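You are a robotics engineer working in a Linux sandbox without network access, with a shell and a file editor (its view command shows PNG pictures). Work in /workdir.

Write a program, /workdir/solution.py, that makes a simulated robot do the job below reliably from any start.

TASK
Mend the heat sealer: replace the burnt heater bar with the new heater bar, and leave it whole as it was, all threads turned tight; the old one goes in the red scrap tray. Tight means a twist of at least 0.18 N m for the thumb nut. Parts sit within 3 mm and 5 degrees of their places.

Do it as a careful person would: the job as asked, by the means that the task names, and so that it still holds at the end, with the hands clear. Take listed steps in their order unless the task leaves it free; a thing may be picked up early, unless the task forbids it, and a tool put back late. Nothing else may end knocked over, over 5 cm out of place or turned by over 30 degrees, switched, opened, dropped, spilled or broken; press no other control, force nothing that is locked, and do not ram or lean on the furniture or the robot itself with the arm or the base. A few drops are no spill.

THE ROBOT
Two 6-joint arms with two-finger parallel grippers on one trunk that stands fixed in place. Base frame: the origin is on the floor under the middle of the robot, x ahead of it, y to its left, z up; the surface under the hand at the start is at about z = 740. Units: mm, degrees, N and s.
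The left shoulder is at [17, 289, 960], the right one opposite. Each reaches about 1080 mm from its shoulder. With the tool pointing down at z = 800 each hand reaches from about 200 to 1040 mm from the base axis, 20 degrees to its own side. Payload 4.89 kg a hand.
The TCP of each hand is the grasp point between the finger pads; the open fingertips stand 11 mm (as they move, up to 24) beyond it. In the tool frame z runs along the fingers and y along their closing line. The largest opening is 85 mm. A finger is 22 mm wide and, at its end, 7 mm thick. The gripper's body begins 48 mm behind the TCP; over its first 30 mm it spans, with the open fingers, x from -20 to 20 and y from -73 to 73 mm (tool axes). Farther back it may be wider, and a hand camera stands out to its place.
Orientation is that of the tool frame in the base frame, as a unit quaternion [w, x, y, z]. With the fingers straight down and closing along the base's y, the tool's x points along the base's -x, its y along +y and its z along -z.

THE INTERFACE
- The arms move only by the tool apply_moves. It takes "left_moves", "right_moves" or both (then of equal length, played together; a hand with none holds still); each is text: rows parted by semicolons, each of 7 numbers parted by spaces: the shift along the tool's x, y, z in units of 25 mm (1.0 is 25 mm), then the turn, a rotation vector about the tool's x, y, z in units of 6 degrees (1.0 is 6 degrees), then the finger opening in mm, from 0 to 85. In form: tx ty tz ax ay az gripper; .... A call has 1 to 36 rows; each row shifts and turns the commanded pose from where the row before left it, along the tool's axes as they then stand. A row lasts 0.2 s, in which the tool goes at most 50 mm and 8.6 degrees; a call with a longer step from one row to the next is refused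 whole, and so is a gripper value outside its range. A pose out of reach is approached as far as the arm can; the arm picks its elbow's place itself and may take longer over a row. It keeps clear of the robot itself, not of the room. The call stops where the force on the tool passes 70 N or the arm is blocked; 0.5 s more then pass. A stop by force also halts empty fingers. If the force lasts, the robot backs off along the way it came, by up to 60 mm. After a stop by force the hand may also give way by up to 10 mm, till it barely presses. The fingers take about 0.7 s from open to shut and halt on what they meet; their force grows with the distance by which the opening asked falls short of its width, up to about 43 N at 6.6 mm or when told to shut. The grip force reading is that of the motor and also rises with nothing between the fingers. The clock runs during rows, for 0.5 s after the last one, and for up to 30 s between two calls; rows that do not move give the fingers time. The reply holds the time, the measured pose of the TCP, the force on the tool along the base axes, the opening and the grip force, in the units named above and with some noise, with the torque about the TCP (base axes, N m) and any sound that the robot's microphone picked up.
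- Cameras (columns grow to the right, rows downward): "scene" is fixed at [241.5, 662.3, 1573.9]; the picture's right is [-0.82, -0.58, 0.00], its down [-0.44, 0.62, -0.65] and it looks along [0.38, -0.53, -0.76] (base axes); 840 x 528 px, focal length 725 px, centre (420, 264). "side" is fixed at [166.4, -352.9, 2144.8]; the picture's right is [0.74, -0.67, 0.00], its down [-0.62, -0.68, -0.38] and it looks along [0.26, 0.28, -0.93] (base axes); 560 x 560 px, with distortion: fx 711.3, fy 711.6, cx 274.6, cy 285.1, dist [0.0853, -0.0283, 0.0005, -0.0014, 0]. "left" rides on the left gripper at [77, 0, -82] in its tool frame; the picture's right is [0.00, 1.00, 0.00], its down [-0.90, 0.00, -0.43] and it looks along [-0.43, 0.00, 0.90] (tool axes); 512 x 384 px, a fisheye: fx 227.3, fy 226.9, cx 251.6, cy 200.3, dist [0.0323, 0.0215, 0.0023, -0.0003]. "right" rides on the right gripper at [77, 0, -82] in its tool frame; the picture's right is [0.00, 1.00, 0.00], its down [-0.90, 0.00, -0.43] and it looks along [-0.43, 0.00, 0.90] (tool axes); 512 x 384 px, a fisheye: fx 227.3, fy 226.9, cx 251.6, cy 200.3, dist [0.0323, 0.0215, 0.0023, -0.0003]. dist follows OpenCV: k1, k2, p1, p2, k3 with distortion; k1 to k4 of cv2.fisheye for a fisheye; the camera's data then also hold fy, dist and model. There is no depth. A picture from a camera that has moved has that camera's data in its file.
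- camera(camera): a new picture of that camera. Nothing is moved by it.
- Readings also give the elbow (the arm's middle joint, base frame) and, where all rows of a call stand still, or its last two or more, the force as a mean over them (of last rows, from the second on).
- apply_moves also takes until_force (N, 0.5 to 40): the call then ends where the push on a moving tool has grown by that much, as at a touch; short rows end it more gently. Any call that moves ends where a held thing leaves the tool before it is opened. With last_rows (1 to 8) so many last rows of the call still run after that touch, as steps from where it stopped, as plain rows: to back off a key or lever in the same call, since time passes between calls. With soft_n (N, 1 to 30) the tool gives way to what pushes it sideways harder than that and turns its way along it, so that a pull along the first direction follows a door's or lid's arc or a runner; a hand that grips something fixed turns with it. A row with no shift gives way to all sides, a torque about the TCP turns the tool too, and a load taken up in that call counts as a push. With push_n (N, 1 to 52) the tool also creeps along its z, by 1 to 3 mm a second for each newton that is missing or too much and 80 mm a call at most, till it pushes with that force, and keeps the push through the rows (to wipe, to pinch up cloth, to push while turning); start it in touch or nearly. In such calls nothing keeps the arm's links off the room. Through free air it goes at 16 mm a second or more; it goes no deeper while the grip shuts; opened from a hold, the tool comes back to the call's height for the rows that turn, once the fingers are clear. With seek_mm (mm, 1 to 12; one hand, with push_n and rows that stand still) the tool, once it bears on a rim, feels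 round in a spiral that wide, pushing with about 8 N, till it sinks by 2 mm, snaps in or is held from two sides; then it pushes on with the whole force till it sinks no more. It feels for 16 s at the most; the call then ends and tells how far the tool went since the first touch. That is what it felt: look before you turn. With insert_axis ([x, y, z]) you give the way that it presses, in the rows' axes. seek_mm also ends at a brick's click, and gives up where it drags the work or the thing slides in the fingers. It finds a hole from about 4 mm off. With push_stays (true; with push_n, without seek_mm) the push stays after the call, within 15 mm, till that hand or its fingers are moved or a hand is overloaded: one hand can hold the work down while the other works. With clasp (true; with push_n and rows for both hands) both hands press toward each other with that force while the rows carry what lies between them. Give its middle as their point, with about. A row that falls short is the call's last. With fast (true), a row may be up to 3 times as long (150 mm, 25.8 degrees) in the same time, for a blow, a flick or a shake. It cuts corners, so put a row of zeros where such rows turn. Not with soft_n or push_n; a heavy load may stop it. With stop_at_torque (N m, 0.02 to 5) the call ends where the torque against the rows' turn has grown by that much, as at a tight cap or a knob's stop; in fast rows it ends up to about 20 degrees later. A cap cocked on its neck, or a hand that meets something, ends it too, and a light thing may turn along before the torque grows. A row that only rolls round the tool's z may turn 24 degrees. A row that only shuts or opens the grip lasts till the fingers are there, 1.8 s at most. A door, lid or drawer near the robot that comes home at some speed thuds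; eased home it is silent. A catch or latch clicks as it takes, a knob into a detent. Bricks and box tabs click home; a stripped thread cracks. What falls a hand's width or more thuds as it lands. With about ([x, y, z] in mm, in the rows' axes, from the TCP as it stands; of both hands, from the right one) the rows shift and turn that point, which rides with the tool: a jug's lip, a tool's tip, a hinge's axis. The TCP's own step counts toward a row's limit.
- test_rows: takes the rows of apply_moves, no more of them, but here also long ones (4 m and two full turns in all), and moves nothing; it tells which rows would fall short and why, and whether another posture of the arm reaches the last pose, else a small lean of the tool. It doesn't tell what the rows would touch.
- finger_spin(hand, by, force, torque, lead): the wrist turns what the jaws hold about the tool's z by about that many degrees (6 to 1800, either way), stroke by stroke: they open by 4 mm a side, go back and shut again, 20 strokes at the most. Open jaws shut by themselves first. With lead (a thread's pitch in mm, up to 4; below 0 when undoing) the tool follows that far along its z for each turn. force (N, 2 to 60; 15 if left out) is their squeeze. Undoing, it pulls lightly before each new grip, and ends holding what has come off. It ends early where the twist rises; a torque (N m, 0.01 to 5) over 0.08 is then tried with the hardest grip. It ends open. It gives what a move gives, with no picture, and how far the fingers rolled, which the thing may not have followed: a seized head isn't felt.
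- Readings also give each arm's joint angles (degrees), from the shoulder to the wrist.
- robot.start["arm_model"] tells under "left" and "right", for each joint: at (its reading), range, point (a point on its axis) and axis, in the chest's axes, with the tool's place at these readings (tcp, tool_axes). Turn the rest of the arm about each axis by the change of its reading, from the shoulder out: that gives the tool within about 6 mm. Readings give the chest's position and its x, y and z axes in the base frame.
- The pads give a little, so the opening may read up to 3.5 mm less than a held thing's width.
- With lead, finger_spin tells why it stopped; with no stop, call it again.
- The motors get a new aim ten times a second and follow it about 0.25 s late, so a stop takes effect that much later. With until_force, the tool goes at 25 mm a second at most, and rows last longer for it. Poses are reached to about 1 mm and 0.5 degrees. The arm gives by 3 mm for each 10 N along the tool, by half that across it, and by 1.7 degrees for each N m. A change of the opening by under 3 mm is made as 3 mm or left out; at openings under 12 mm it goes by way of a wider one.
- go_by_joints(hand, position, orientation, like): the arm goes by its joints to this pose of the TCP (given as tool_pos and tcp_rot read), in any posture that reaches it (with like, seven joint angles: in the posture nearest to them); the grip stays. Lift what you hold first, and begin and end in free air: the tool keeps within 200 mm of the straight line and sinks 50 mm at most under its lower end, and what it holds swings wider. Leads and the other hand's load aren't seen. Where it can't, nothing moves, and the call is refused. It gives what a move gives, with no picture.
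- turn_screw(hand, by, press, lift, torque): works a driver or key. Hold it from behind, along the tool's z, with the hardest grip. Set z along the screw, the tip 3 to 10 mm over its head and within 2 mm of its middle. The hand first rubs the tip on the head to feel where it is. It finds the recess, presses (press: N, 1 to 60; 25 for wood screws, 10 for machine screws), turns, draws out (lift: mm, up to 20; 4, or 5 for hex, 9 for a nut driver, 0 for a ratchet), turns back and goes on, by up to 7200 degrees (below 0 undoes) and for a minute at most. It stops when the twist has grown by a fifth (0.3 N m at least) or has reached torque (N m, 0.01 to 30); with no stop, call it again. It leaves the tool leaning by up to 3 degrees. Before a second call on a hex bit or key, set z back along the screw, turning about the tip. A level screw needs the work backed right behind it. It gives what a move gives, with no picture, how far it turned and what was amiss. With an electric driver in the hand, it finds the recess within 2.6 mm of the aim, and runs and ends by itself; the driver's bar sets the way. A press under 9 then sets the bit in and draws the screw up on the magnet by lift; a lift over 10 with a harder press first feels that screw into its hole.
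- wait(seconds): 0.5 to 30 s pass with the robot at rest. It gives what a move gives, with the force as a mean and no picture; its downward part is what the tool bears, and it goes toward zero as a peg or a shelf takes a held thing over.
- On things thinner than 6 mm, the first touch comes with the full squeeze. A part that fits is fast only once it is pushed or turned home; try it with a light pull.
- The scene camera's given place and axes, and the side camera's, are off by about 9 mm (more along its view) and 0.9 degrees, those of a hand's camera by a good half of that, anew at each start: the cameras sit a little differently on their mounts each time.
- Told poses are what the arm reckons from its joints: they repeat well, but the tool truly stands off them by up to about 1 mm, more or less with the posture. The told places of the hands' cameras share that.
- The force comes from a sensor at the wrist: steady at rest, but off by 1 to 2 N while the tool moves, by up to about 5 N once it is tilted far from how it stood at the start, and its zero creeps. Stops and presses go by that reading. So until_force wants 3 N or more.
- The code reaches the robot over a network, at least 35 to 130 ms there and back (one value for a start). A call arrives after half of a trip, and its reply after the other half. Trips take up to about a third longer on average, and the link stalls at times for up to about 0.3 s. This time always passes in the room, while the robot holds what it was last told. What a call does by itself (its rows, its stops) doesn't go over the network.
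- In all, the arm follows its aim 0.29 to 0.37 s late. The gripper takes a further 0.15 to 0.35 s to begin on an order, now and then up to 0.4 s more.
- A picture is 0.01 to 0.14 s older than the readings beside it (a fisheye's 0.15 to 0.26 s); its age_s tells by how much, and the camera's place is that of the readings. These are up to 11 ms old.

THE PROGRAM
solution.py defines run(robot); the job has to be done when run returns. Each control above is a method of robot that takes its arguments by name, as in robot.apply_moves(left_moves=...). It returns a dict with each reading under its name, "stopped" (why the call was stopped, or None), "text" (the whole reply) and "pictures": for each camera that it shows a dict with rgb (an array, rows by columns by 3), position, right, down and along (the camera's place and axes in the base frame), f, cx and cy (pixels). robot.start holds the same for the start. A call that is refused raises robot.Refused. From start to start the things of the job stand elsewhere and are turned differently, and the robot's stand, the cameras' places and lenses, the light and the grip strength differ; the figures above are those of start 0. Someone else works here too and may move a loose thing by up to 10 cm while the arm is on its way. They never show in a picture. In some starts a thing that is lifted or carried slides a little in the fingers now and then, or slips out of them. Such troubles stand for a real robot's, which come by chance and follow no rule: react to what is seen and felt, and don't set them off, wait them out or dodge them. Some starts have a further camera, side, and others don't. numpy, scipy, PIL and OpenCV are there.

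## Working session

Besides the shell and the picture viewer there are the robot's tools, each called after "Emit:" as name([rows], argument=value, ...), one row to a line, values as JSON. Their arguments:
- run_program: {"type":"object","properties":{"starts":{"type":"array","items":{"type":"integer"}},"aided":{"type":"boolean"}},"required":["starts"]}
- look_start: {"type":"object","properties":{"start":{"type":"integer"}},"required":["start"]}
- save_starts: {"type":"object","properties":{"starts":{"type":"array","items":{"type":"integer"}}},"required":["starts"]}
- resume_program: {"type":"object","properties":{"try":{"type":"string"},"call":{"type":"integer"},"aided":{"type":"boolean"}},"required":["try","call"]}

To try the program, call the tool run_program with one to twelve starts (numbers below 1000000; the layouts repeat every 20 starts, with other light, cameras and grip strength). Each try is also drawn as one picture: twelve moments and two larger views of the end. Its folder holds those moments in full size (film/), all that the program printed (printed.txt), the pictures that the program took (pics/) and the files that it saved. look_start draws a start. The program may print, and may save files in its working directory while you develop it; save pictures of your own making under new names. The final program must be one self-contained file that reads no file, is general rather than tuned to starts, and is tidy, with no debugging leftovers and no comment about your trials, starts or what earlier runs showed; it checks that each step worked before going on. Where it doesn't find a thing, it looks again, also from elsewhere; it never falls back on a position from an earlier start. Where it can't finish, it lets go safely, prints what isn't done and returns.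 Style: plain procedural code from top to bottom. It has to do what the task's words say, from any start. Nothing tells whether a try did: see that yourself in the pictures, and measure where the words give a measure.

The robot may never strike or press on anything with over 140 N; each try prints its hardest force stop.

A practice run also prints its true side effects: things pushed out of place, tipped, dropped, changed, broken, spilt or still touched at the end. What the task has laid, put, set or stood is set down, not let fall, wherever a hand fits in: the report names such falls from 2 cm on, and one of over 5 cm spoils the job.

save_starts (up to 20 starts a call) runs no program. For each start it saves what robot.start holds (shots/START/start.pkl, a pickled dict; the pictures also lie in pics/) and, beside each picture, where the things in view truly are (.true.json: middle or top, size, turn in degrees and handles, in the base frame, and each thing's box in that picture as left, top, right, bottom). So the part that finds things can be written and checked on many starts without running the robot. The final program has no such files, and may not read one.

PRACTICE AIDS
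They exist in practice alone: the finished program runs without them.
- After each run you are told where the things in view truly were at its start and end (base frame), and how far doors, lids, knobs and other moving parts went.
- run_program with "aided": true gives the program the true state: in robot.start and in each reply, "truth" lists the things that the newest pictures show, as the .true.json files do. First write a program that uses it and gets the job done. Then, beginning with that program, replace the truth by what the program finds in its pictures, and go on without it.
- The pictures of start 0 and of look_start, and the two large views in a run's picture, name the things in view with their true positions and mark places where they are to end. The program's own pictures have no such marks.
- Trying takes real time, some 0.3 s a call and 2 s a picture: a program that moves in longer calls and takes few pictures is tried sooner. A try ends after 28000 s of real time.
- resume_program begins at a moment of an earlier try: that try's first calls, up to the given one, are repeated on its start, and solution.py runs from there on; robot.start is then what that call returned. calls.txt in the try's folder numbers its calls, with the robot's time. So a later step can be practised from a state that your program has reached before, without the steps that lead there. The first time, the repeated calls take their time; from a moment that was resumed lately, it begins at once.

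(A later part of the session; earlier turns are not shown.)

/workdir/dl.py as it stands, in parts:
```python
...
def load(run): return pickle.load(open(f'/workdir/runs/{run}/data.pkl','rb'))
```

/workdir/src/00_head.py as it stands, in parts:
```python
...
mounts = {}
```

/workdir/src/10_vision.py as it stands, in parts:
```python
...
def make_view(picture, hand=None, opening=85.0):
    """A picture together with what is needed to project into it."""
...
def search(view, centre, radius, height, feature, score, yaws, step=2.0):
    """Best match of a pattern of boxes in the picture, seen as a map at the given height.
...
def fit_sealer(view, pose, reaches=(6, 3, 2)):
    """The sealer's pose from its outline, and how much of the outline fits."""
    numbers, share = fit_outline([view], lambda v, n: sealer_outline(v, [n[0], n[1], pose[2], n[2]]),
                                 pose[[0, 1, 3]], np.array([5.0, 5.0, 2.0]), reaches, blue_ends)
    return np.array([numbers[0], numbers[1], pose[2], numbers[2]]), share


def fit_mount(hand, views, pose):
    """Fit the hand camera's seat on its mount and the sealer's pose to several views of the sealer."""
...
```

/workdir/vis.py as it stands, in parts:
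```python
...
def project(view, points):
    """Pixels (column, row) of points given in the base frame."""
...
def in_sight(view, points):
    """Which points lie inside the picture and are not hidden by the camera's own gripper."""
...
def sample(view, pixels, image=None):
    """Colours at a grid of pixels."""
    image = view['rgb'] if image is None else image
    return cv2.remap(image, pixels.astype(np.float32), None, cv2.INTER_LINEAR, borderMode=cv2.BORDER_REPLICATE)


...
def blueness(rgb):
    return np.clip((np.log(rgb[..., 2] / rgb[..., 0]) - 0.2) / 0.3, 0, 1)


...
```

```bash
cd /workdir && ls && ls runs && cat lib0.py && cat src/00_head.py && cat src/10_vision.py
```

```text
dl.py
last.sh
lib0.py
main0.py
mont.py
pics
runs
shots
solution.py
src
start0
t1.py
tmp
vis.py
002_start0
003_start0
004_start0
005_start0
006_start0
007_start0
008_start0
009_start0
010_start0
011_start0
012_start1
012_start11
012_start12
012_start15
012_start18
012_start19
012_start3
012_start6
import numpy as np, cv2, time
from scipy.spatial.transform import Rotation as Rot
S={}
def pose(r,h):
    q=r[h+'_tcp_rot']
    return np.array(r[h+'_tool_pos'],float),Rot.from_quat([q[1],q[2],q[3],q[0]]).as_matrix()
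def down(yaw=0,tilt=0):
    return Rot.from_euler('z',yaw,degrees=True).as_matrix()@np.diag([-1.,1,-1])@Rot.from_euler('y',tilt,degrees=True).as_matrix()
def yaw_of(R): return np.degrees(np.arctan2(-R[0,1],R[1,1]))
def rows_to(p0,R0,p1,R1,g,step=40,astep=8,hold=0):
    rv=Rot.from_matrix(R0.T@R1).as_rotvec()
    n=int(max(1,np.ceil(np.linalg.norm(p1-p0)/step),np.ceil(np.degrees(np.linalg.norm(rv))/astep)))
    out=[];R=R0
    for i in range(n):
        d=R.T@(p1-p0)/n/25
        out.append(list(d)+list(np.degrees(rv)/n/6)+[g])
        R=R@Rot.from_rotvec(rv/n).as_matrix()
    return out+[[0]*6+[g]]*hold
def txt(rows): return '; '.join(' '.join('%.5f'%v for v in r) for r in rows)
def show(r,h,tag=''):
    if not tag: return
    p,R=pose(r,h)
    extra=[l[:150] for l in r['text'].split('\n') if not l.startswith(('time','left','right','chest','stopped'))]
    print(tag,'t%.0f'%r['time'],r[h+'_tool_pos'],'yaw%.1f'%yaw_of(R),'F',r[h+'_wrist_force'],'T',r[h+'_torque'],'w',r[h+'_grip_width'],(r['stopped'] or '')[:70],extra or '')
def init(robot):
    S['robot']=robot;S['r']=robot.start
    if 'right_tool_pos' not in S['r']: S['r']=robot.wait(seconds=0.5)
    S['g']={h:(S['r'][h+'_grip_width'] if S['r'][h+'_grasp_force']<5 else 0) for h in('left','right')}
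    S['g']={h:min(85,g) for h,g in S['g'].items()}
    S['c']={h:pose(S['r'],h) for h in('left','right')}
def move(h,p=None,R=None,g=None,step=40,astep=8,hold=0,tag='',**kw):
    p0,R0=S['c'][h]
    if g is not None:S['g'][h]=g
    p1=p0 if p is None else np.array(p,float); R1=R0 if R is None else R
    rows=rows_to(p0,R0,p1,R1,S['g'][h],step,astep,hold=hold)
    for i in range(0,len(rows),36):
        S['r']=S['robot'].apply_moves(**{h+'_moves':txt(rows[i:i+36])},**kw)
        if S['r']['stopped']:break
    if S['r']['stopped']:
        pm,Rm=pose(S['r'],h); d=p1-p0
        rv=Rot.from_matrix(R0.T@R1).as_rotvec()
        if np.linalg.norm(rv)>0.05:
            f=Rot.from_matrix(R0.T@Rm).as_rotvec()@rv/(rv@rv)
        else: f=(pm-p0)@d/max(d@d,1e-9)
        p1=p0+f*d; R1=R0@Rot.from_rotvec(rv*f).as_matrix()
    S['c'][h]=(p1,R1)
    show(S['r'],h,tag);return S['r']
def grip(h,g,hold=0,tag=''): return move(h,g=g,hold=hold,tag=tag)
def lift(h,dz,**kw): return move(h,S['c'][h][0]+[0,0,dz],**kw)
def cam(c): return S['robot'].camera(camera=c)
def truth(r,name): return [x for x in r['truth'] if x['name']==name and 'centre' in x]
def tr(r,*names): 
    print('   truth',[(x['name'][:9],x['centre'],x.get('yaw'),x.get('tilt')) for x in r['truth'] if 'centre' in x and any(n in x['name'] for n in names)])
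def raw(h,rows,tag='',**kw):
    S['r']=S['robot'].apply_moves(**{h+'_moves':txt(rows)},**kw);show(S['r'],h,tag);return S['r']
def goto(h,p,R,g=None,tol=0.35,atol=0.2,n=5,tag=''):
    p=np.array(p,float)
    move(h,p,R,g)
    for i in range(n):
        pm,Rm=pose(S['r'],h)
        e=np.linalg.norm(pm-p);a=np.degrees(np.linalg.norm(Rot.from_matrix(Rm.T@R).as_rotvec()))
        if e<tol and a<atol: break
        k=1 if (e>1.2 or a>0.5) else 0.6
        S['c'][h]=(p+k*(pm-p),R@Rot.from_rotvec(k*Rot.from_matrix(R.T@Rm).as_rotvec()).as_matrix()); move(h,p,R)
    show(S['r'],h,tag and tag+' n%d'%i)
import cv2
import numpy as np
from scipy.ndimage import gaussian_filter1d
from scipy.optimize import least_squares
from scipy.spatial.transform import Rotation
CAMERA_PLACE = np.array([77.0, 0.0, -82.0])
CAMERA_AXES = Rotation.from_euler('y', -25.5, degrees=True).as_matrix() @ np.array([[0, -1, 0], [1, 0, 0], [0, 0, 1.0]])
PATTERN_REACH = 180
EDGE_STRENGTH = 2.5
SEALER_NEAR, SEALER_HALF, SEALER_ROUND = -130.0, 42.0, 4.0
mounts = {}
# ---------------------------------------------------------------- cameras

def make_view(picture, hand=None, opening=85.0):
    """A picture together with what is needed to project into it."""
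    axes = np.column_stack([picture['right'], picture['down'], picture['along']])
    view = {'rgb': picture['rgb'].astype(np.float32), 'hand': hand, 'opening': opening,
            'place': np.array(picture['position'], float), 'axes': Rotation.from_matrix(axes).as_matrix(),
            'focal': np.array([picture['f'], picture.get('fy', picture['f'])]),
            'centre': np.array([picture['cx'], picture['cy']]) - 0.5,
            'dist': np.array(picture.get('dist', np.zeros(5)), float),
            'fisheye': picture.get('model') == 'fisheye'}
    if hand:
        view['tool_axes'] = view['axes'] @ CAMERA_AXES.T
        view['tool_place'] = view['place'] - view['tool_axes'] @ CAMERA_PLACE
    return view


def camera_pose(view):
    """Place and axes of the view's camera, corrected for how it sits on its mount."""
    mount = mounts.get(view['hand'], np.zeros(6))
    turn = Rotation.from_rotvec(np.radians(mount[3:])).as_matrix()
    return view['place'] + view['axes'] @ mount[:3], view['axes'] @ turn


def project(view, points):
    """Pixels (column, row) of points given in the base frame."""
    place, axes = camera_pose(view)
    rays = (points - place) @ axes
    k = view['dist']
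    if view['fisheye']:
        off_axis = np.maximum(np.linalg.norm(rays[..., :2], axis=-1), 1e-9)
        angle = np.minimum(np.arctan2(off_axis, rays[..., 2]), 1.6)
        scale = angle * np.polyval([k[3], k[2], k[1], k[0], 1], angle ** 2) / off_axis
    else:
        depth = np.maximum(rays[..., 2], 1.0)
        spread = np.minimum((rays[..., :2] ** 2).sum(-1) / depth ** 2, 1.0)
        scale = np.polyval([k[1], k[0], 1], spread) / depth
    return rays[..., :2] * scale[..., None] * view['focal'] + view['centre']


def in_sight(view, points):
    """Which points lie inside the picture and are not hidden by the camera's own gripper."""
    pixels = project(view, points)
    rows, columns = view['rgb'].shape[:2]
    seen = (pixels > 3).all(-1) & (pixels < [columns - 4, rows - 4]).all(-1)
    if view['hand']:
        seen &= np.linalg.norm(pixels - [columns / 2, rows / 2], axis=-1) < 0.49 * columns
        eye = (camera_pose(view)[0] - view['tool_place']) @ view['tool_axes']
        rays = (points - view['tool_place']) @ view['tool_axes'] - eye
        run = np.minimum(rays[..., 0], -1e-3)
        front, back = (16 - eye[0]) / run, np.minimum((-14 - eye[0]) / run, 1)
        depth = eye[2] + front * rays[..., 2]
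        aside = np.abs(eye[1] + back * rays[..., 1])
        seen &= ~((front < 1) & (depth < 30) & ((aside > view['opening'] / 2 - 2) | (depth < -48)))
    return seen


def sample(view, pixels, image=None):
    """Colours at a grid of pixels."""
    image = view['rgb'] if image is None else image
    return cv2.remap(image, pixels.astype(np.float32), None, cv2.INTER_LINEAR, borderMode=cv2.BORDER_REPLICATE)


def colours_at(view, points):
    """Colours at a list of points, and which of them are in sight."""
    points = np.asarray(points, float)
    return sample(view, project(view, points)[None])[0], in_sight(view, points)


def turn_z(yaw):
    return Rotation.from_euler('z', yaw, degrees=True).as_matrix()


def to_base(pose, points):
    """Points of a thing in the base frame; a pose is x, y, z, yaw and optionally pitch."""
    pitch = pose[4] if len(pose) > 4 else 0.0
    axes = Rotation.from_euler('ZY', [pose[3], pitch], degrees=True).as_matrix()
    return np.asarray(points, float) @ axes.T + pose[:3]


def to_own(pose, points):
    """Points of the base frame in the frame of a level thing."""
    return (np.asarray(points, float) - pose[:3]) @ turn_z(pose[3])


# ---------------------------------------------------------------- coarse search

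def search(view, centre, radius, height, feature, score, yaws, step=2.0):
    """Best match of a pattern of boxes in the picture, seen as a map at the given height.

    feature turns colours into one number; score gets a function that gives the mean of that
    number in a box (x0, x1, y0, y1) of the thing's own frame. Returns the score and the pose.
    """
    margin = int(PATTERN_REACH / step)
    half = int(radius / step) + margin
    size = 2 * half + 1
    ticks = (np.arange(size) - half) * step
    grid = np.stack(np.broadcast_arrays(ticks[None] + centre[0], ticks[:, None] + centre[1], height), -1)
    seen = in_sight(view, grid).astype(np.float32)
    layers = np.dstack([feature(sample(view, project(view, grid)) + 4.0) * seen, seen]).astype(np.float32)
    inner = ticks[margin:size - margin]
    beyond = np.hypot(inner[None], inner[:, None]) > radius
    best = (-np.inf, None)
    for yaw in yaws:
        sums = cv2.integral(cv2.warpAffine(layers, cv2.getRotationMatrix2D((half, half), float(yaw), 1), (size, size)),
                            sdepth=cv2.CV_32F)

        def box(x0, x1, y0, y1):
            x0, x1, y0, y1 = [int(np.floor(v / step + 1)) + margin for v in (x0, x1, y0, y1)]
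            n = len(inner)
            total = (sums[y1:y1 + n, x1:x1 + n] - sums[y0:y0 + n, x1:x1 + n]
                     - sums[y1:y1 + n, x0:x0 + n] + sums[y0:y0 + n, x0:x0 + n])
            enough = total[..., 1] > 0.6 * (x1 - x0) * (y1 - y0)
            return np.where(enough, total[..., 0] / np.maximum(total[..., 1], 1e-3), np.nan)

        scores = np.nan_to_num(score(box), nan=-np.inf)
        scores[beyond] = -np.inf
        row, column = np.unravel_index(np.argmax(scores), scores.shape)
        if scores[row, column] > best[0]:
            x, y, _ = turn_z(yaw) @ [inner[column], inner[row], 0]
            best = (float(scores[row, column]), np.array([centre[0] + x, centre[1] + y, height, yaw]))
    return best


def blueness(rgb):
    return np.clip((np.log(rgb[..., 2] / rgb[..., 0]) - 0.2) / 0.3, 0, 1)


def redness(rgb):
    return np.clip((np.log(rgb[..., 0] / rgb[..., 1]) - 0.45) / 0.3, 0, 1)


def paleness(rgb):
    return np.log(rgb.min(-1)) - 0.5 * np.log(rgb[..., 0] / rgb[..., 2]).clip(0, None)


def brownness(rgb):
    return np.log(rgb[..., 1] / rgb[..., 2])


def darkness(rgb):
    return -np.log(rgb.max(-1))


def sealer_score(box):
    """A blue block whose near end and two sides border on something else."""
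    inside = [box(-126, -104, -36, 36), box(-100, 0, -38, -18), box(-100, 0, 18, 38),
              box(0, 100, -38, -18), box(0, 100, 18, 38)]
    outside = [box(-158, -134, -36, 36), box(-120, 60, -70, -46), box(-120, 60, 46, 70)]
    return np.mean(inside, 0) - np.mean(outside, 0)


def tray_score(box):
    """A red rectangle of the tray's size."""
    inside = [box(-120, -40, -50, 50), box(-40, 40, -50, 50), box(40, 120, -50, 50)]
    outside = [box(-145, -127, -50, 50), box(127, 145, -50, 50), box(-110, 110, -75, -57), box(-110, 110, 57, 75)]
    return np.mean(inside, 0) - np.nan_to_num(outside, nan=0.3).mean(0)


def strip_score(length, width):
    """Score of a strip that stands out from both its flanks all along, and stops at its ends."""
    def score(box):
        cuts = np.linspace(-length / 2 + 2, length / 2 - 2, 6)
        inner, near, far = width / 2 - 1, width / 2 + 5, width / 2 + 13
        steps = [box(a, b, -inner, inner) - np.fmax(box(a, b, near, far), box(a, b, -far, -near))
                 for a, b in zip(cuts, cuts[1:])]
        ends = [box(s * (length / 2 - 6) - 5, s * (length / 2 - 6) + 5, -inner, inner)
                - box(s * (length / 2 + 8) - 5, s * (length / 2 + 8) + 5, -inner, inner) for s in (-1, 1)]
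        weakest = np.min(steps, 0)
        return weakest + 0.5 * np.minimum(np.nan_to_num(ends).mean(0), 2 * weakest)
    return score


def nut_score(box):
    """A dark spot of the nut's size with lighter ground on at least three sides."""
    sides = np.sort([box(19, 27, -9, 9), box(-27, -19, -9, 9), box(-9, 9, 19, 27), box(-9, 9, -27, -19)], 0)
    return box(-9, 9, -9, 9) - (sides[2] + sides[3]) / 2


# ---------------------------------------------------------------- fine fits

def find_edges(view, points, outward, reach, contrast):
    """The strongest edge near each outline point, looking up to reach pixels along its normal.

    outward holds a point just outside for each point, and the outline runs across that line in the
    thing's top. contrast turns outward colour changes into strengths. Returns the pixels found,
    the normals, and which of the points gave an edge.
    """
    pixels = project(view, points)
    along = project(view, points + np.cross(outward - points, [0, 0, 1])) - pixels
    along /= np.linalg.norm(along, axis=1, keepdims=True)
    normals = along[:, ::-1] * [1, -1]
    normals *= np.sign(((project(view, outward) - pixels) * normals).sum(1))[:, None]
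    offsets = np.arange(-reach - 1, reach + 1.01, 0.25)
    lines = pixels[:, None] + offsets[None, :, None] * normals[:, None]
    profile = np.mean([sample(view, lines + s * along[:, None]) for s in (-0.8, 0, 0.8)], 0)
    strength = contrast(gaussian_filter1d(profile, 3.0, axis=1, order=1, mode='nearest') * 4)
    peak = np.argmax(strength[:, 3:-3], 1) + 3
    before, top, after = [strength[np.arange(len(peak)), peak + i] for i in (-1, 0, 1)]
    shift = 0.25 * np.clip(0.5 * (after - before) / np.maximum(2 * top - before - after, 1e-6), -1, 1)
    good = (top > EDGE_STRENGTH) & (top >= before) & (top >= after) & in_sight(view, points)
    return pixels + (offsets[peak] + shift)[:, None] * normals, normals, good


def fit_outline(views, outline, guess, leeway, reaches, contrast):
    """Fit numbers so that outline(view, numbers) lies on the edges in the views.

    leeway tells how far each number may be expected to lie from the guess. Returns the numbers and
    the share of the outline in sight that lies on an edge.
    """
    guess = np.array(guess, float)
    numbers, share = guess.copy(), 0.0
    for reach in reaches:
        edges = [find_edges(view, *outline(view, numbers), reach, contrast) for view in views]

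        def misfit(trial):
            gaps = [((project(view, outline(view, trial)[0]) - found) * normals).sum(1)[good]
                    for view, (found, normals, good) in zip(views, edges)]
            return np.concatenate(gaps + [0.3 * (trial - guess) / leeway])

        numbers = least_squares(misfit, numbers, loss='cauchy', f_scale=0.15 * reach, x_scale=leeway, max_nfev=25).x
        hits = (np.abs(misfit(numbers)[:-len(guess)]) < 0.7).sum()
        share = hits / max(sum(in_sight(view, outline(view, numbers)[0]).sum() for view in views), 20)
    return numbers, share


def line_points(start, end, count, outward):
    """Points along a straight piece of outline, each with its outward direction."""
    return np.hstack([np.linspace(start, end, count), np.tile(outward, (count, 1))])


def ring_points(x, radius, count, sense=1):
    """Points round a circle on the x axis, each with its outward direction."""
    angles = np.arange(count) * 2 * np.pi / count
    rays = np.column_stack([np.cos(angles), np.sin(angles)])
    return np.hstack([[x, 0] + radius * rays, sense * rays])


def placed(pose, shape):
    """An outline in the top of a thing, as base frame points and points just outside them."""
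    flat = np.zeros((len(shape), 1))
    return (to_base(pose, np.hstack([shape[:, :2], flat])),
            to_base(pose, np.hstack([shape[:, :2] + 0.5 * shape[:, 2:], flat])))


def sealer_outline(view, pose):
    """The skyline of the rounded top edges of the sealer's body, seen from above it."""
    shape = np.vstack([line_points([SEALER_NEAR + 12, s * SEALER_HALF], [125, s * SEALER_HALF], 50, [0, s])
                       for s in (-1, 1)]
                      + [line_points([SEALER_NEAR, -30], [SEALER_NEAR, 30], 30, [-1, 0])])
    out = np.hstack([shape[:, 2:], np.zeros((len(shape), 1))])
    core = np.hstack([shape[:, :2], np.full((len(shape), 1), -SEALER_ROUND)]) - SEALER_ROUND * out
    rays = core - to_own(pose, camera_pose(view)[0])
    slope = np.arctan2((rays * out).sum(1), -rays[:, 2])[:, None]
    points = core + SEALER_ROUND * (np.cos(slope) * out + np.sin(slope) * [0, 0, 1])
    return to_base(pose, points), to_base(pose, points + 0.5 * out)


def blue_ends(change):
    return change[..., 0] - change[..., 2]


def any_change(change):
    return np.linalg.norm(change, axis=-1) / 1.5


def fit_sealer(view, pose, reaches=(6, 3, 2)):
    """The sealer's pose from its outline, and how much of the outline fits."""
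    numbers, share = fit_outline([view], lambda v, n: sealer_outline(v, [n[0], n[1], pose[2], n[2]]),
                                 pose[[0, 1, 3]], np.array([5.0, 5.0, 2.0]), reaches, blue_ends)
    return np.array([numbers[0], numbers[1], pose[2], numbers[2]]), share


def fit_mount(hand, views, pose):
    """Fit the hand camera's seat on its mount and the sealer's pose to several views of the sealer."""
    def outline(view, numbers):
        mounts[hand] = numbers[3:]
        return sealer_outline(view, [numbers[0], numbers[1], pose[2], numbers[2]])

    numbers, share = fit_outline(views, outline, np.r_[pose[[0, 1, 3]], np.zeros(6)],
                                 np.array([8, 8, 3, 5, 5, 5, 0.7, 0.7, 0.7]), (16, 8, 4, 2), blue_ends)
    mounts[hand] = numbers[3:]
    return np.array([numbers[0], numbers[1], pose[2], numbers[2]]), share
```

```bash
cd /workdir && cat main0.py && cat t1.py && cat dl.py mont.py last.sh; nproc; free -g
```

```text
import pickle
def run(robot):
    init(robot)
    data=[]
    def snap(h,tag):
        r=cam(h); data.append(dict(tag=tag,hand=h,pic=r['pictures'][h],truth=r['truth'],read={k:v for k,v in S['r'].items() if k not in('pictures','truth')})); return r
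    def find(r,n): 
        t=truth(r,n); return t[0] if t else None
    c=np.array(truth(robot.start,'jaw cover')[0]['centre'][:2]+[0])
    b0=find(robot.start,'new heater bar')
    park={'left':[330,560,1060],'right':[330,-560,1060]}
    for h,o in (('left','right'),('right','left')):
        move(o,park[o],down(0))
        p=S['c'][h][0]; move(h,[min(p[0],c[0]),p[1],max(p[2],1000)])
        move(h,c+[20,0,1020],down(0),hold=2); snap(h,'high')
        for k,(dx,z,yaw) in enumerate([(-70,900,0),(-40,890,80),(-40,890,-80),(-77,850,0)]):
            R=down(yaw); p=c+[dx,0,z]-R@[77,0,0]
            move(h,p,R,hold=2); snap(h,'cal%d'%k)
        lift(h,150)
        if h=='left':
            move(h,c+[10,260,950],down(0),hold=2); snap(h,'tray')
    h='right'
    move(h,c+[20,-220,1020],down(0),hold=2); r=snap(h,'side')
    b=find(r,'new heater bar') or b0
    for i in range(2):
        yaw=(b['yaw']+90+90)%180-90; p=np.array(b['centre'])
        move(h,[p[0],p[1],900],down(yaw),g=45,hold=2); b1=find(snap(h,'bar900'),'new heater bar')
        if b1['centre']==b['centre']: break
        b=b1
    move(h,[p[0],p[1],825],hold=2); b1=find(snap(h,'bar825'),'new heater bar')
    print('bar',b0 and b0['centre'],b1['centre'])
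    if b1['centre']==b['centre']:
        move(h,[p[0],p[1],766.5]); grip(h,0); lift(h,40,hold=2,tag='lift'); tr(snap(h,'held'),'new')
        move(h,[p[0],p[1],900],tag='up'); move(h,c+[0,0,900],down(0),tag='over'); move(h,c+[0,0,862],hold=2,tag='hover'); tr(snap(h,'hover'),'new')
    pickle.dump(data,open('data.pkl','wb'))
from dl import *
import vis,time,json
from vis import *
np.set_printoptions(precision=2,suppress=True,linewidth=170)
d=load('012_start1')
for x in d[:3]:
    v=make_view(x['pic'],x['hand']); print(v['tool_place'],x['read'][x['hand']+'_tool_pos'],Rotation.from_matrix(v['tool_axes']).as_quat()*100,x['read'][x['hand']+'_tcp_rot'])
for s in range(20):
    st=pickle.load(open(f'shots/{s}/start.pkl','rb'))
    c=[t for f in glob.glob(f'shots/{s}/pics/*.true.json') for t in json.load(open(f))['things'] if t['name']=='jaw cover'][0]['centre']
    out=[];t0=time.time()
    for n,p in st['pictures'].items():
        v=make_view(p,n if n in('left','right') else None)
        sc,ps=search(v,(520,0),400,796,blueness,sealer_score,range(-40,41,5),step=4)
        out.append('%s %.2f %s'%(n,sc,None if ps is None else (ps-[c[0],c[1],0,0])[[0,1,3]].round()))
    print(s,out,'%.1f'%(time.time()-t0))
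import pickle,glob,numpy as np
from PIL import Image
def load(run): return pickle.load(open(f'/workdir/runs/{run}/data.pkl','rb'))
import sys
from PIL import Image, ImageDraw
# usage: mont.py out cols scale [crop=l,t,r,b] files...
out,cols,sc=sys.argv[1],int(sys.argv[2]),float(sys.argv[3]); fs=sys.argv[4:]
crop=None
if fs[0].startswith('crop='): crop=tuple(int(v) for v in fs[0][5:].split(',')); fs=fs[1:]
ims=[]
for f in fs:
    im=Image.open(f).convert('RGB')
    if crop: im=im.crop(crop)
    im=im.resize((int(im.width*sc),int(im.height*sc)),Image.BICUBIC)
    ImageDraw.Draw(im).text((3,3),f[-32:],fill=(255,255,0)); ims.append(im)
W=max(i.width for i in ims);H=max(i.height for i in ims)
M=Image.new('RGB',(W*cols,H*((len(ims)+cols-1)//cols)))
for k,i in enumerate(ims): M.paste(i,((k%cols)*W,(k//cols)*H))
M.save(out)
#!/bin/bash
# print the newest run's text
d=$(ls -d /workdir/runs/* | tail -1); echo $d; cat $d/printed.txt
2
               total        used        free      shared  buff/cache   available
Mem:               3           0           3           0           0           3
Swap:              0           0           0
```

```bash
cd /workdir && ls runs/012_start1/pics | head -40; python3 mont.py tmp/a.png 4 0.9 $(ls runs/012_start1/pics/*.png | head -16)
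```

```text
000_left.json
000_left.png
000_right.json
000_right.png
000_scene.json
000_scene.png
000_side.json
000_side.png
005_left.json
005_left.png
007_left.json
007_left.png
010_left.json
010_left.png
013_left.json
013_left.png
015_left.json
015_left.png
019_left.json
019_left.png
024_right.json
024_right.png
027_right.json
027_right.png
030_right.json
030_right.png
033_right.json
033_right.png
035_right.json
035_right.png
039_right.json
039_right.png
041_right.json
041_right.png
044_right.json
044_right.png
048_right.json
048_right.png
053_right.json
053_right.png
```

View /workdir/tmp/a.png

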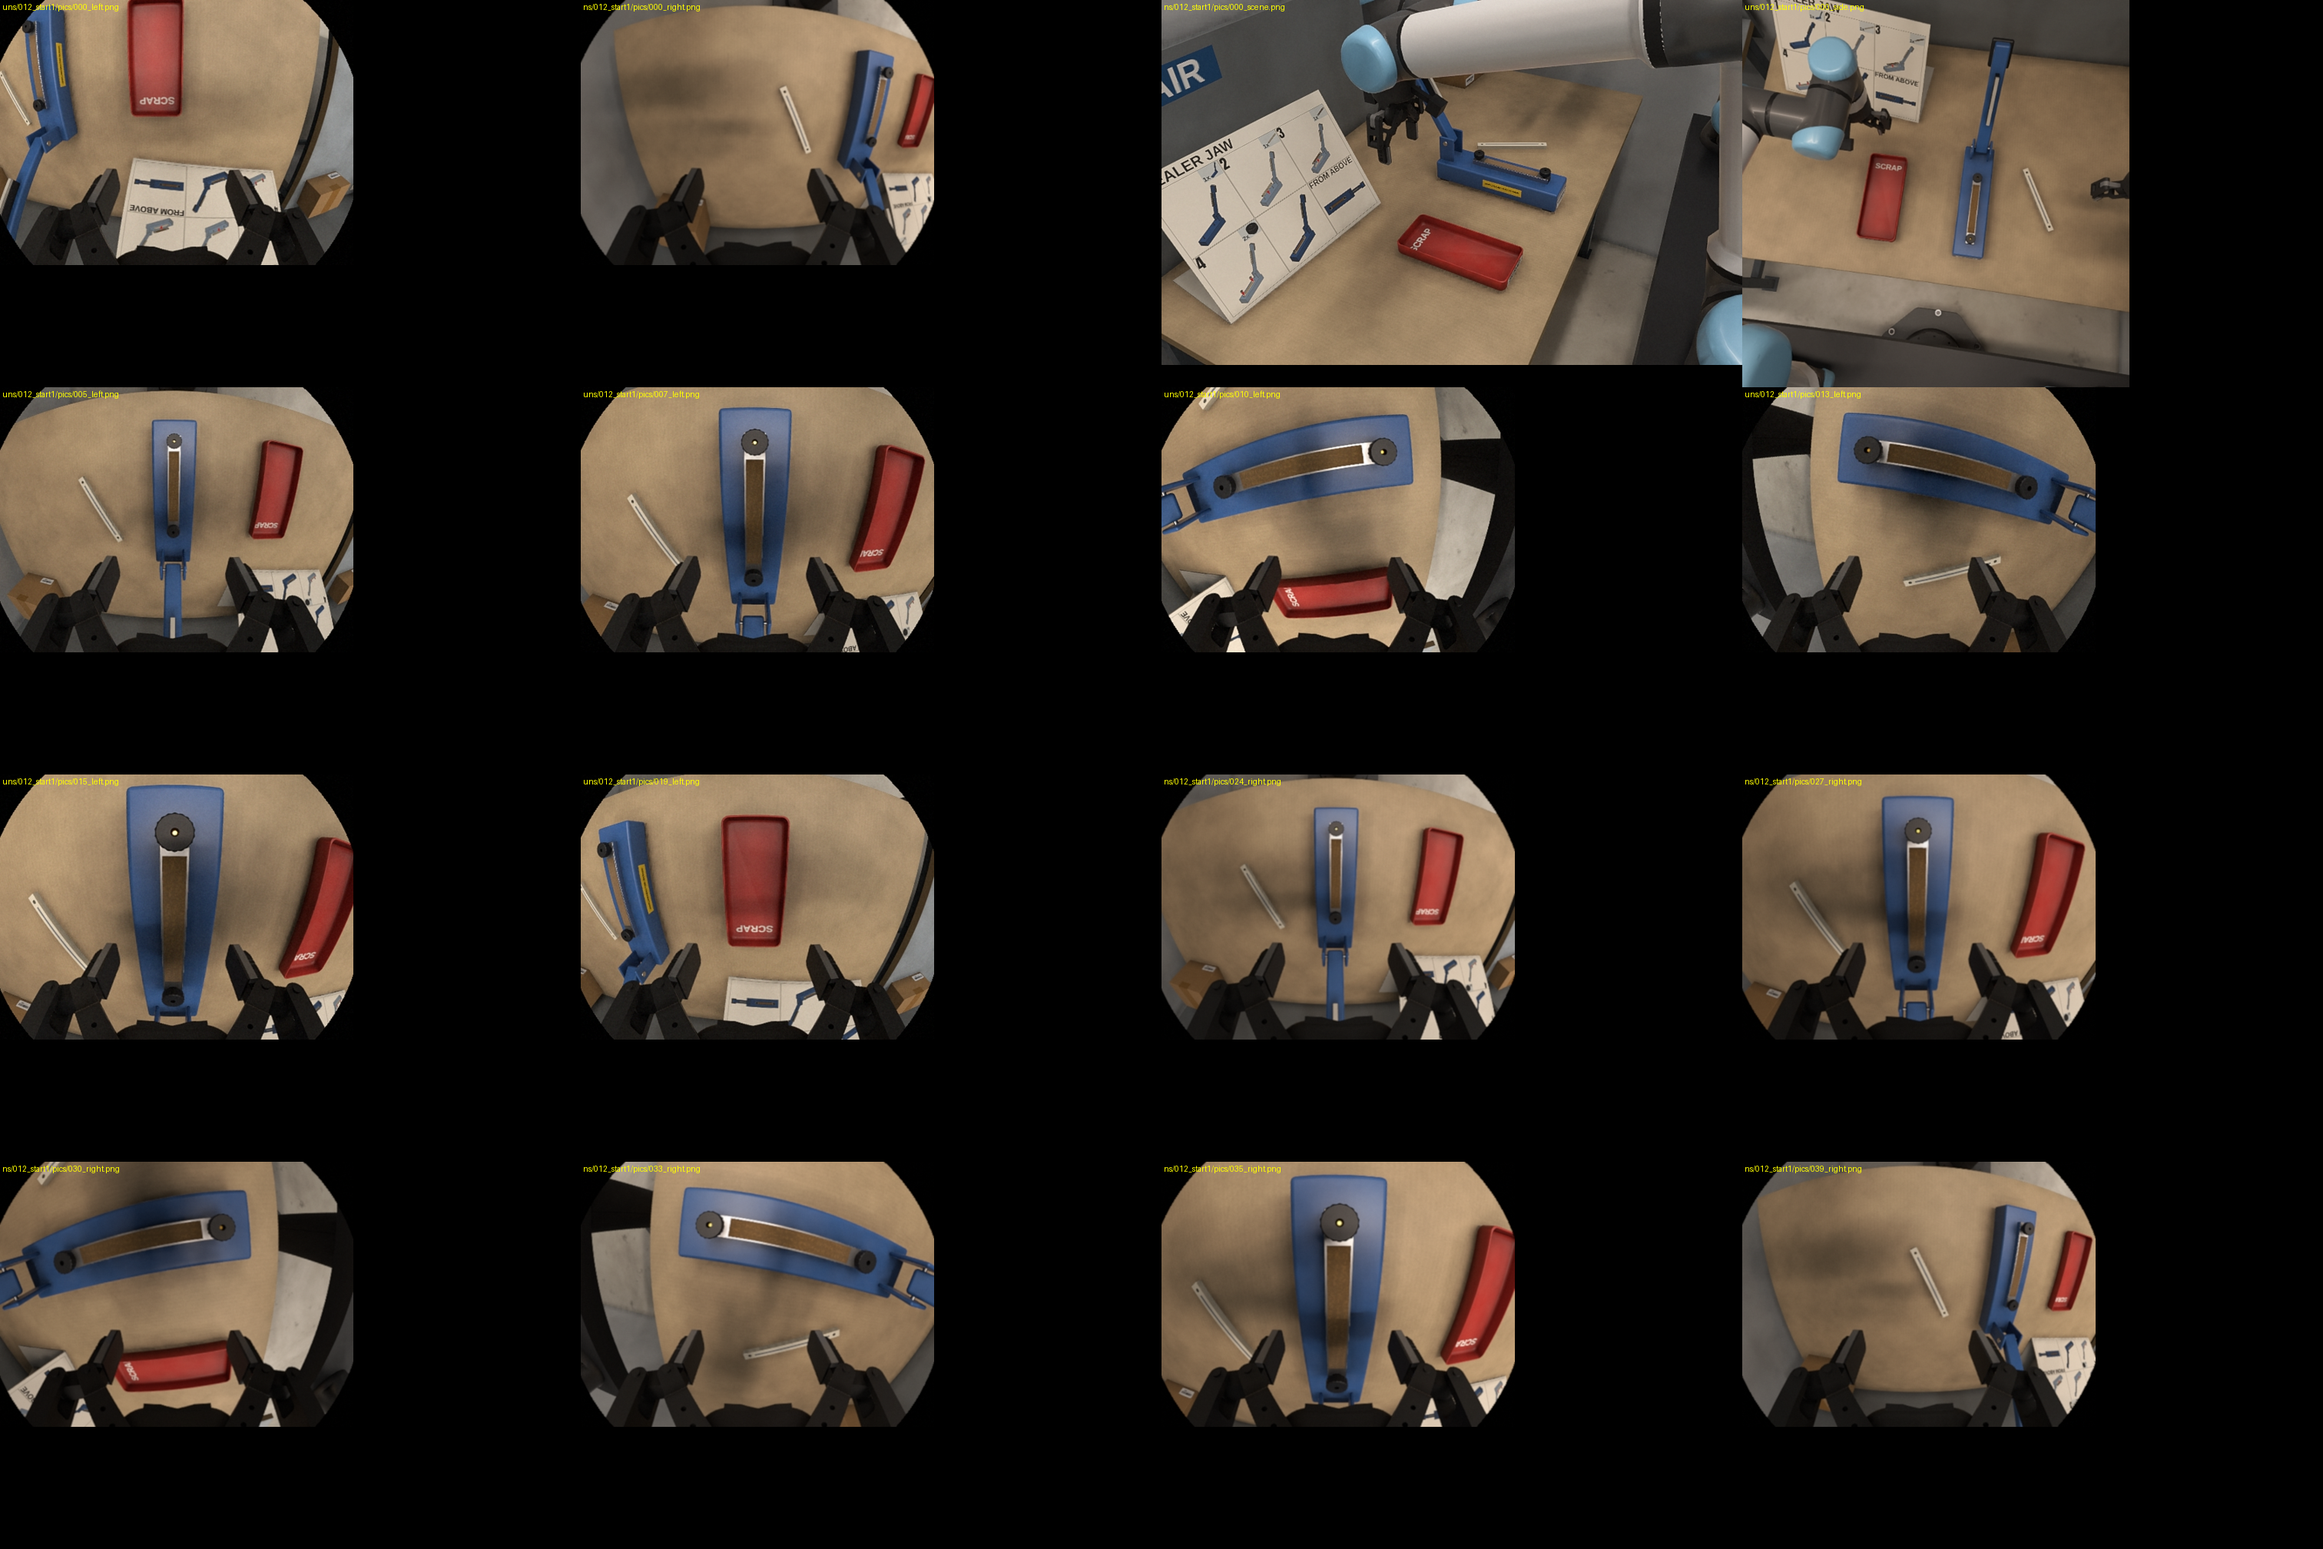

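View /workdir/start0/pics/000_scene.png

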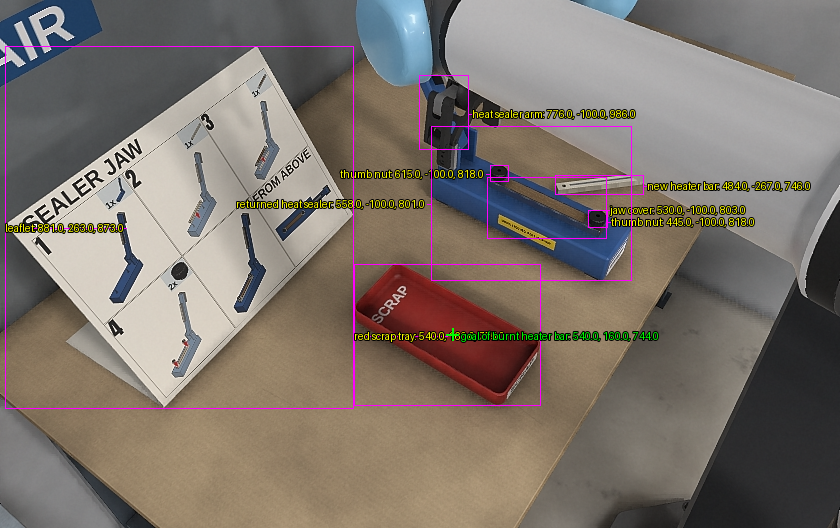

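```bash
cd /workdir && cat > t2.py <<'E'
from dl import *
import vis,time,json
from vis import *
np.set_printoptions(precision=2,suppress=True,linewidth=170)
for s in (1,3,6,11,12,15,18,19):
    d=load('012_start%d'%s)
    if s==1:
        for t in d[0]['truth']: print(t)
    c=[t for t in d[0]['truth'] if t['name']=='jaw cover'][0]['centre']
    for h in('left','right'):
        vis.mounts.clear()
        vs={x['tag']:make_view(x['pic'],h) for x in d if x['hand']==h}
        t0=time.time()
        sc,ps=search(vs['high'],c,120,796,blueness,sealer_score,range(-30,31,3),step=2)
        ps2,sh=fit_sealer(vs['high'],ps)
        ps3,sh3=fit_mount(h,[vs['cal%d'%k] for k in range(4)],ps2)
        o=np.array([c[0],c[1],796,0])
        print(s,h,'%.2f'%sc,ps-o,ps2-o,'%.2f'%sh,ps3-o,'%.2f'%sh3,vis.mounts[h],'%.1f'%(time.time()-t0))
E
cat src/00_head.py src/10_vision.py > vis.py; python3 t2.py
```

```text
{'name': 'new heater bar', 'centre': [596.0, -235.0, 746.0], 'size': [16.0, 194.0, 12.0], 'yaw': -63.0, 'tilt': 0, 'foot_top_z': [740.0, 752.0]}
{'name': 'jaw cover', 'centre': [530.0, -50.0, 803.0], 'size': [23.0, 194.0, 14.0], 'yaw': -90.0, 'tilt': 0, 'foot_top_z': [796.0, 810.0]}
{'name': 'thumb nut', 'centre': [445.0, -50.0, 818.0], 'size': [26.0, 26.0, 17.0], 'yaw': -90.0, 'tilt': 0, 'foot_top_z': [810.0, 827.0]}
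{'name': 'thumb nut', 'centre': [615.0, -50.0, 818.0], 'size': [26.0, 26.0, 17.0], 'yaw': -90.0, 'tilt': 0, 'foot_top_z': [810.0, 827.0]}
{'name': 'red scrap tray', 'top': [540.0, 210.0, 744.0], 'size': [94.0, 234.0], 'yaw': -90.0}
{'name': 'heat sealer arm', 'centre': [776.0, -50.0, 986.0], 'handles': [[835.0, -50.0, 1077.0]], 'moves': 'turns', 'axis': [0.0, 1.0, 0.0], 'pivot': [695.0, -50.0, 846.0], 'now': 120.0, 'shut_open': [0.0, 120.0]}
{'name': 'returned heat sealer', 'centre': [558.0, -50.0, 801.0], 'size': [84.0, 315.0, 122.0], 'yaw': -90.0, 'tilt': 0, 'foot_top_z': [740.0, 862.0]}
{'name': 'red scrap tray', 'centre': [540.0, 210.0, 755.0], 'size': [110.0, 250.0, 30.0], 'yaw': -90.0, 'tilt': 0, 'foot_top_z': [740.0, 770.0]}
1 left 0.82 [84. -2.  0.  0.] [84.12 -1.57  0.   -0.5 ] 0.70 [90.03 -2.07  0.   -0.57] 0.68 [ 0.85  1.01 -2.94  0.66 -0.2   0.  ] 0.3
1 right 0.82 [82.  0.  0.  0.] [82.75  0.54  0.   -0.1 ] 0.62 [83.86 -2.54  0.   -1.26] 0.69 [-0.95 -0.19 -4.47  0.39 -0.27  0.87] 0.4
3 left 0.82 [86.  4.  0.  0.] [86.01  4.33  0.    0.24] 0.71 [85.82 -2.46  0.   -1.61] 0.69 [-3.63 -3.01  2.02  0.3  -0.49  1.83] 0.4
3 right 0.83 [80. -2.  0.  0.] [80.   -1.77  0.    0.  ] 0.72 [80.81 -2.59  0.   -1.26] 0.70 [ 2.43  2.33  0.7   0.71 -0.52  1.23] 0.4
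6 left 0.84 [80. -4.  0.  0.] [80.   -4.06  0.   -0.11] 0.70 [80.64 -1.09  0.   -0.12] 0.71 [ 3.78  3.25  0.17  0.36 -0.17 -0.03] 0.4
6 right 0.82 [74.  0.  0.  0.] [159.4    0.36   0.     0.16] 0.72 [171.27  -1.61   0.    -0.23] 0.55 [-0.96  4.34 -4.38  0.22 -0.25  0.39] 0.4
11 left 1.00 [-10. -10.   0.   0.] [-7.68 -4.54  0.    0.24] 0.62 [ 0.51 -0.18  0.   -0.01] 1.00 [ 4.91  2.96 12.27  0.4  -0.02  0.26] 0.3
11 right 1.00 [ 4. -6.  0.  0.] [ 4.74 -4.15  0.    0.56] 1.00 [-0.17 -0.71  0.   -0.28] 0.95 [ 2.75 -2.55 -1.33  0.28 -0.08  0.95] 0.3
12 left 0.83 [78.  0.  0.  0.] [78.    0.24  0.   -0.12] 0.68 [78.37  0.17  0.    0.3 ] 0.71 [-0.02  2.35 -2.96  0.32 -0.05 -0.41] 0.4
12 right 0.81 [72. -6.  0.  0.] [241.17   2.68   0.     4.12] 0.25 [263.2    1.36   0.     0.54] 0.39 [  2.49   5.55 -13.37   0.58   0.72   0.18] 0.4
15 left 1.00 [ 2. -2.  0.  0.] [ 3.03 -0.67  0.   -0.34] 0.62 [-0.3   0.83  0.    0.16] 0.99 [ 4.5  -2.23 -7.1  -0.48 -0.47 -0.8 ] 0.2
15 right 1.00 [-6. -4.  0.  0.] [-4.63 -1.06  0.    0.03] 1.00 [-0.49 -0.4   0.   -0.03] 1.00 [ 2.37  3.21  1.48 -0.14 -0.37 -0.1 ] 0.2
18 left 0.83 [76. -6.  0.  0.] [76.02 -4.7   0.   -0.05] 0.69 [77.5   0.11  0.   -0.08] 0.71 [3.49 2.99 1.01 0.01 0.16 0.12] 0.3
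18 right 0.81 [72. -2.  0.  0.] [71.66 -0.87  0.    0.54] 0.41 [72.52  0.62  0.    0.12] 0.72 [ 1.88  0.15 -7.39  0.13 -0.03 -0.22] 0.3
19 left 0.83 [78.  0.  0.  0.] [78.   -0.11  0.    0.05] 0.35 [75.94 -0.41  0.   -0.64] 0.72 [  0.75  -2.66 -16.     0.02  -0.48   0.63] 0.4
19 right 0.83 [80.  0.  0.  0.] [81.11  1.11  0.   -0.31] 0.46 [71.01 -0.55  0.   -0.64] 0.74 [-0.31 -1.47 -5.01 -0.05 -0.17  0.22] 0.3
```

```bash
cd /workdir && cat > t3.py <<'E'
from dl import *
import vis,time,json
from vis import *
ims=[]
for s in (1,3,6,11,12,15,18,19):
    d=load('012_start%d'%s)
    c=[t for t in d[0]['truth'] if t['name']=='jaw cover'][0]['centre']
    v=make_view(d[0]['pic'],'left')
    t=np.arange(-200,200,2.)
    grid=np.stack(np.broadcast_arrays(t[None]+c[0],t[:,None]+c[1],796.),-1)
    rgb=sample(v,project(v,grid)); seen=in_sight(v,grid)
    f=blueness(rgb+4)
    ims.append(np.vstack([rgb*seen[...,None],np.dstack([f*255]*3)]))
Image.fromarray(np.hstack(ims).astype(np.uint8)).save('tmp/a.png')
E
python3 t3.py
```

```text
(no output)
```

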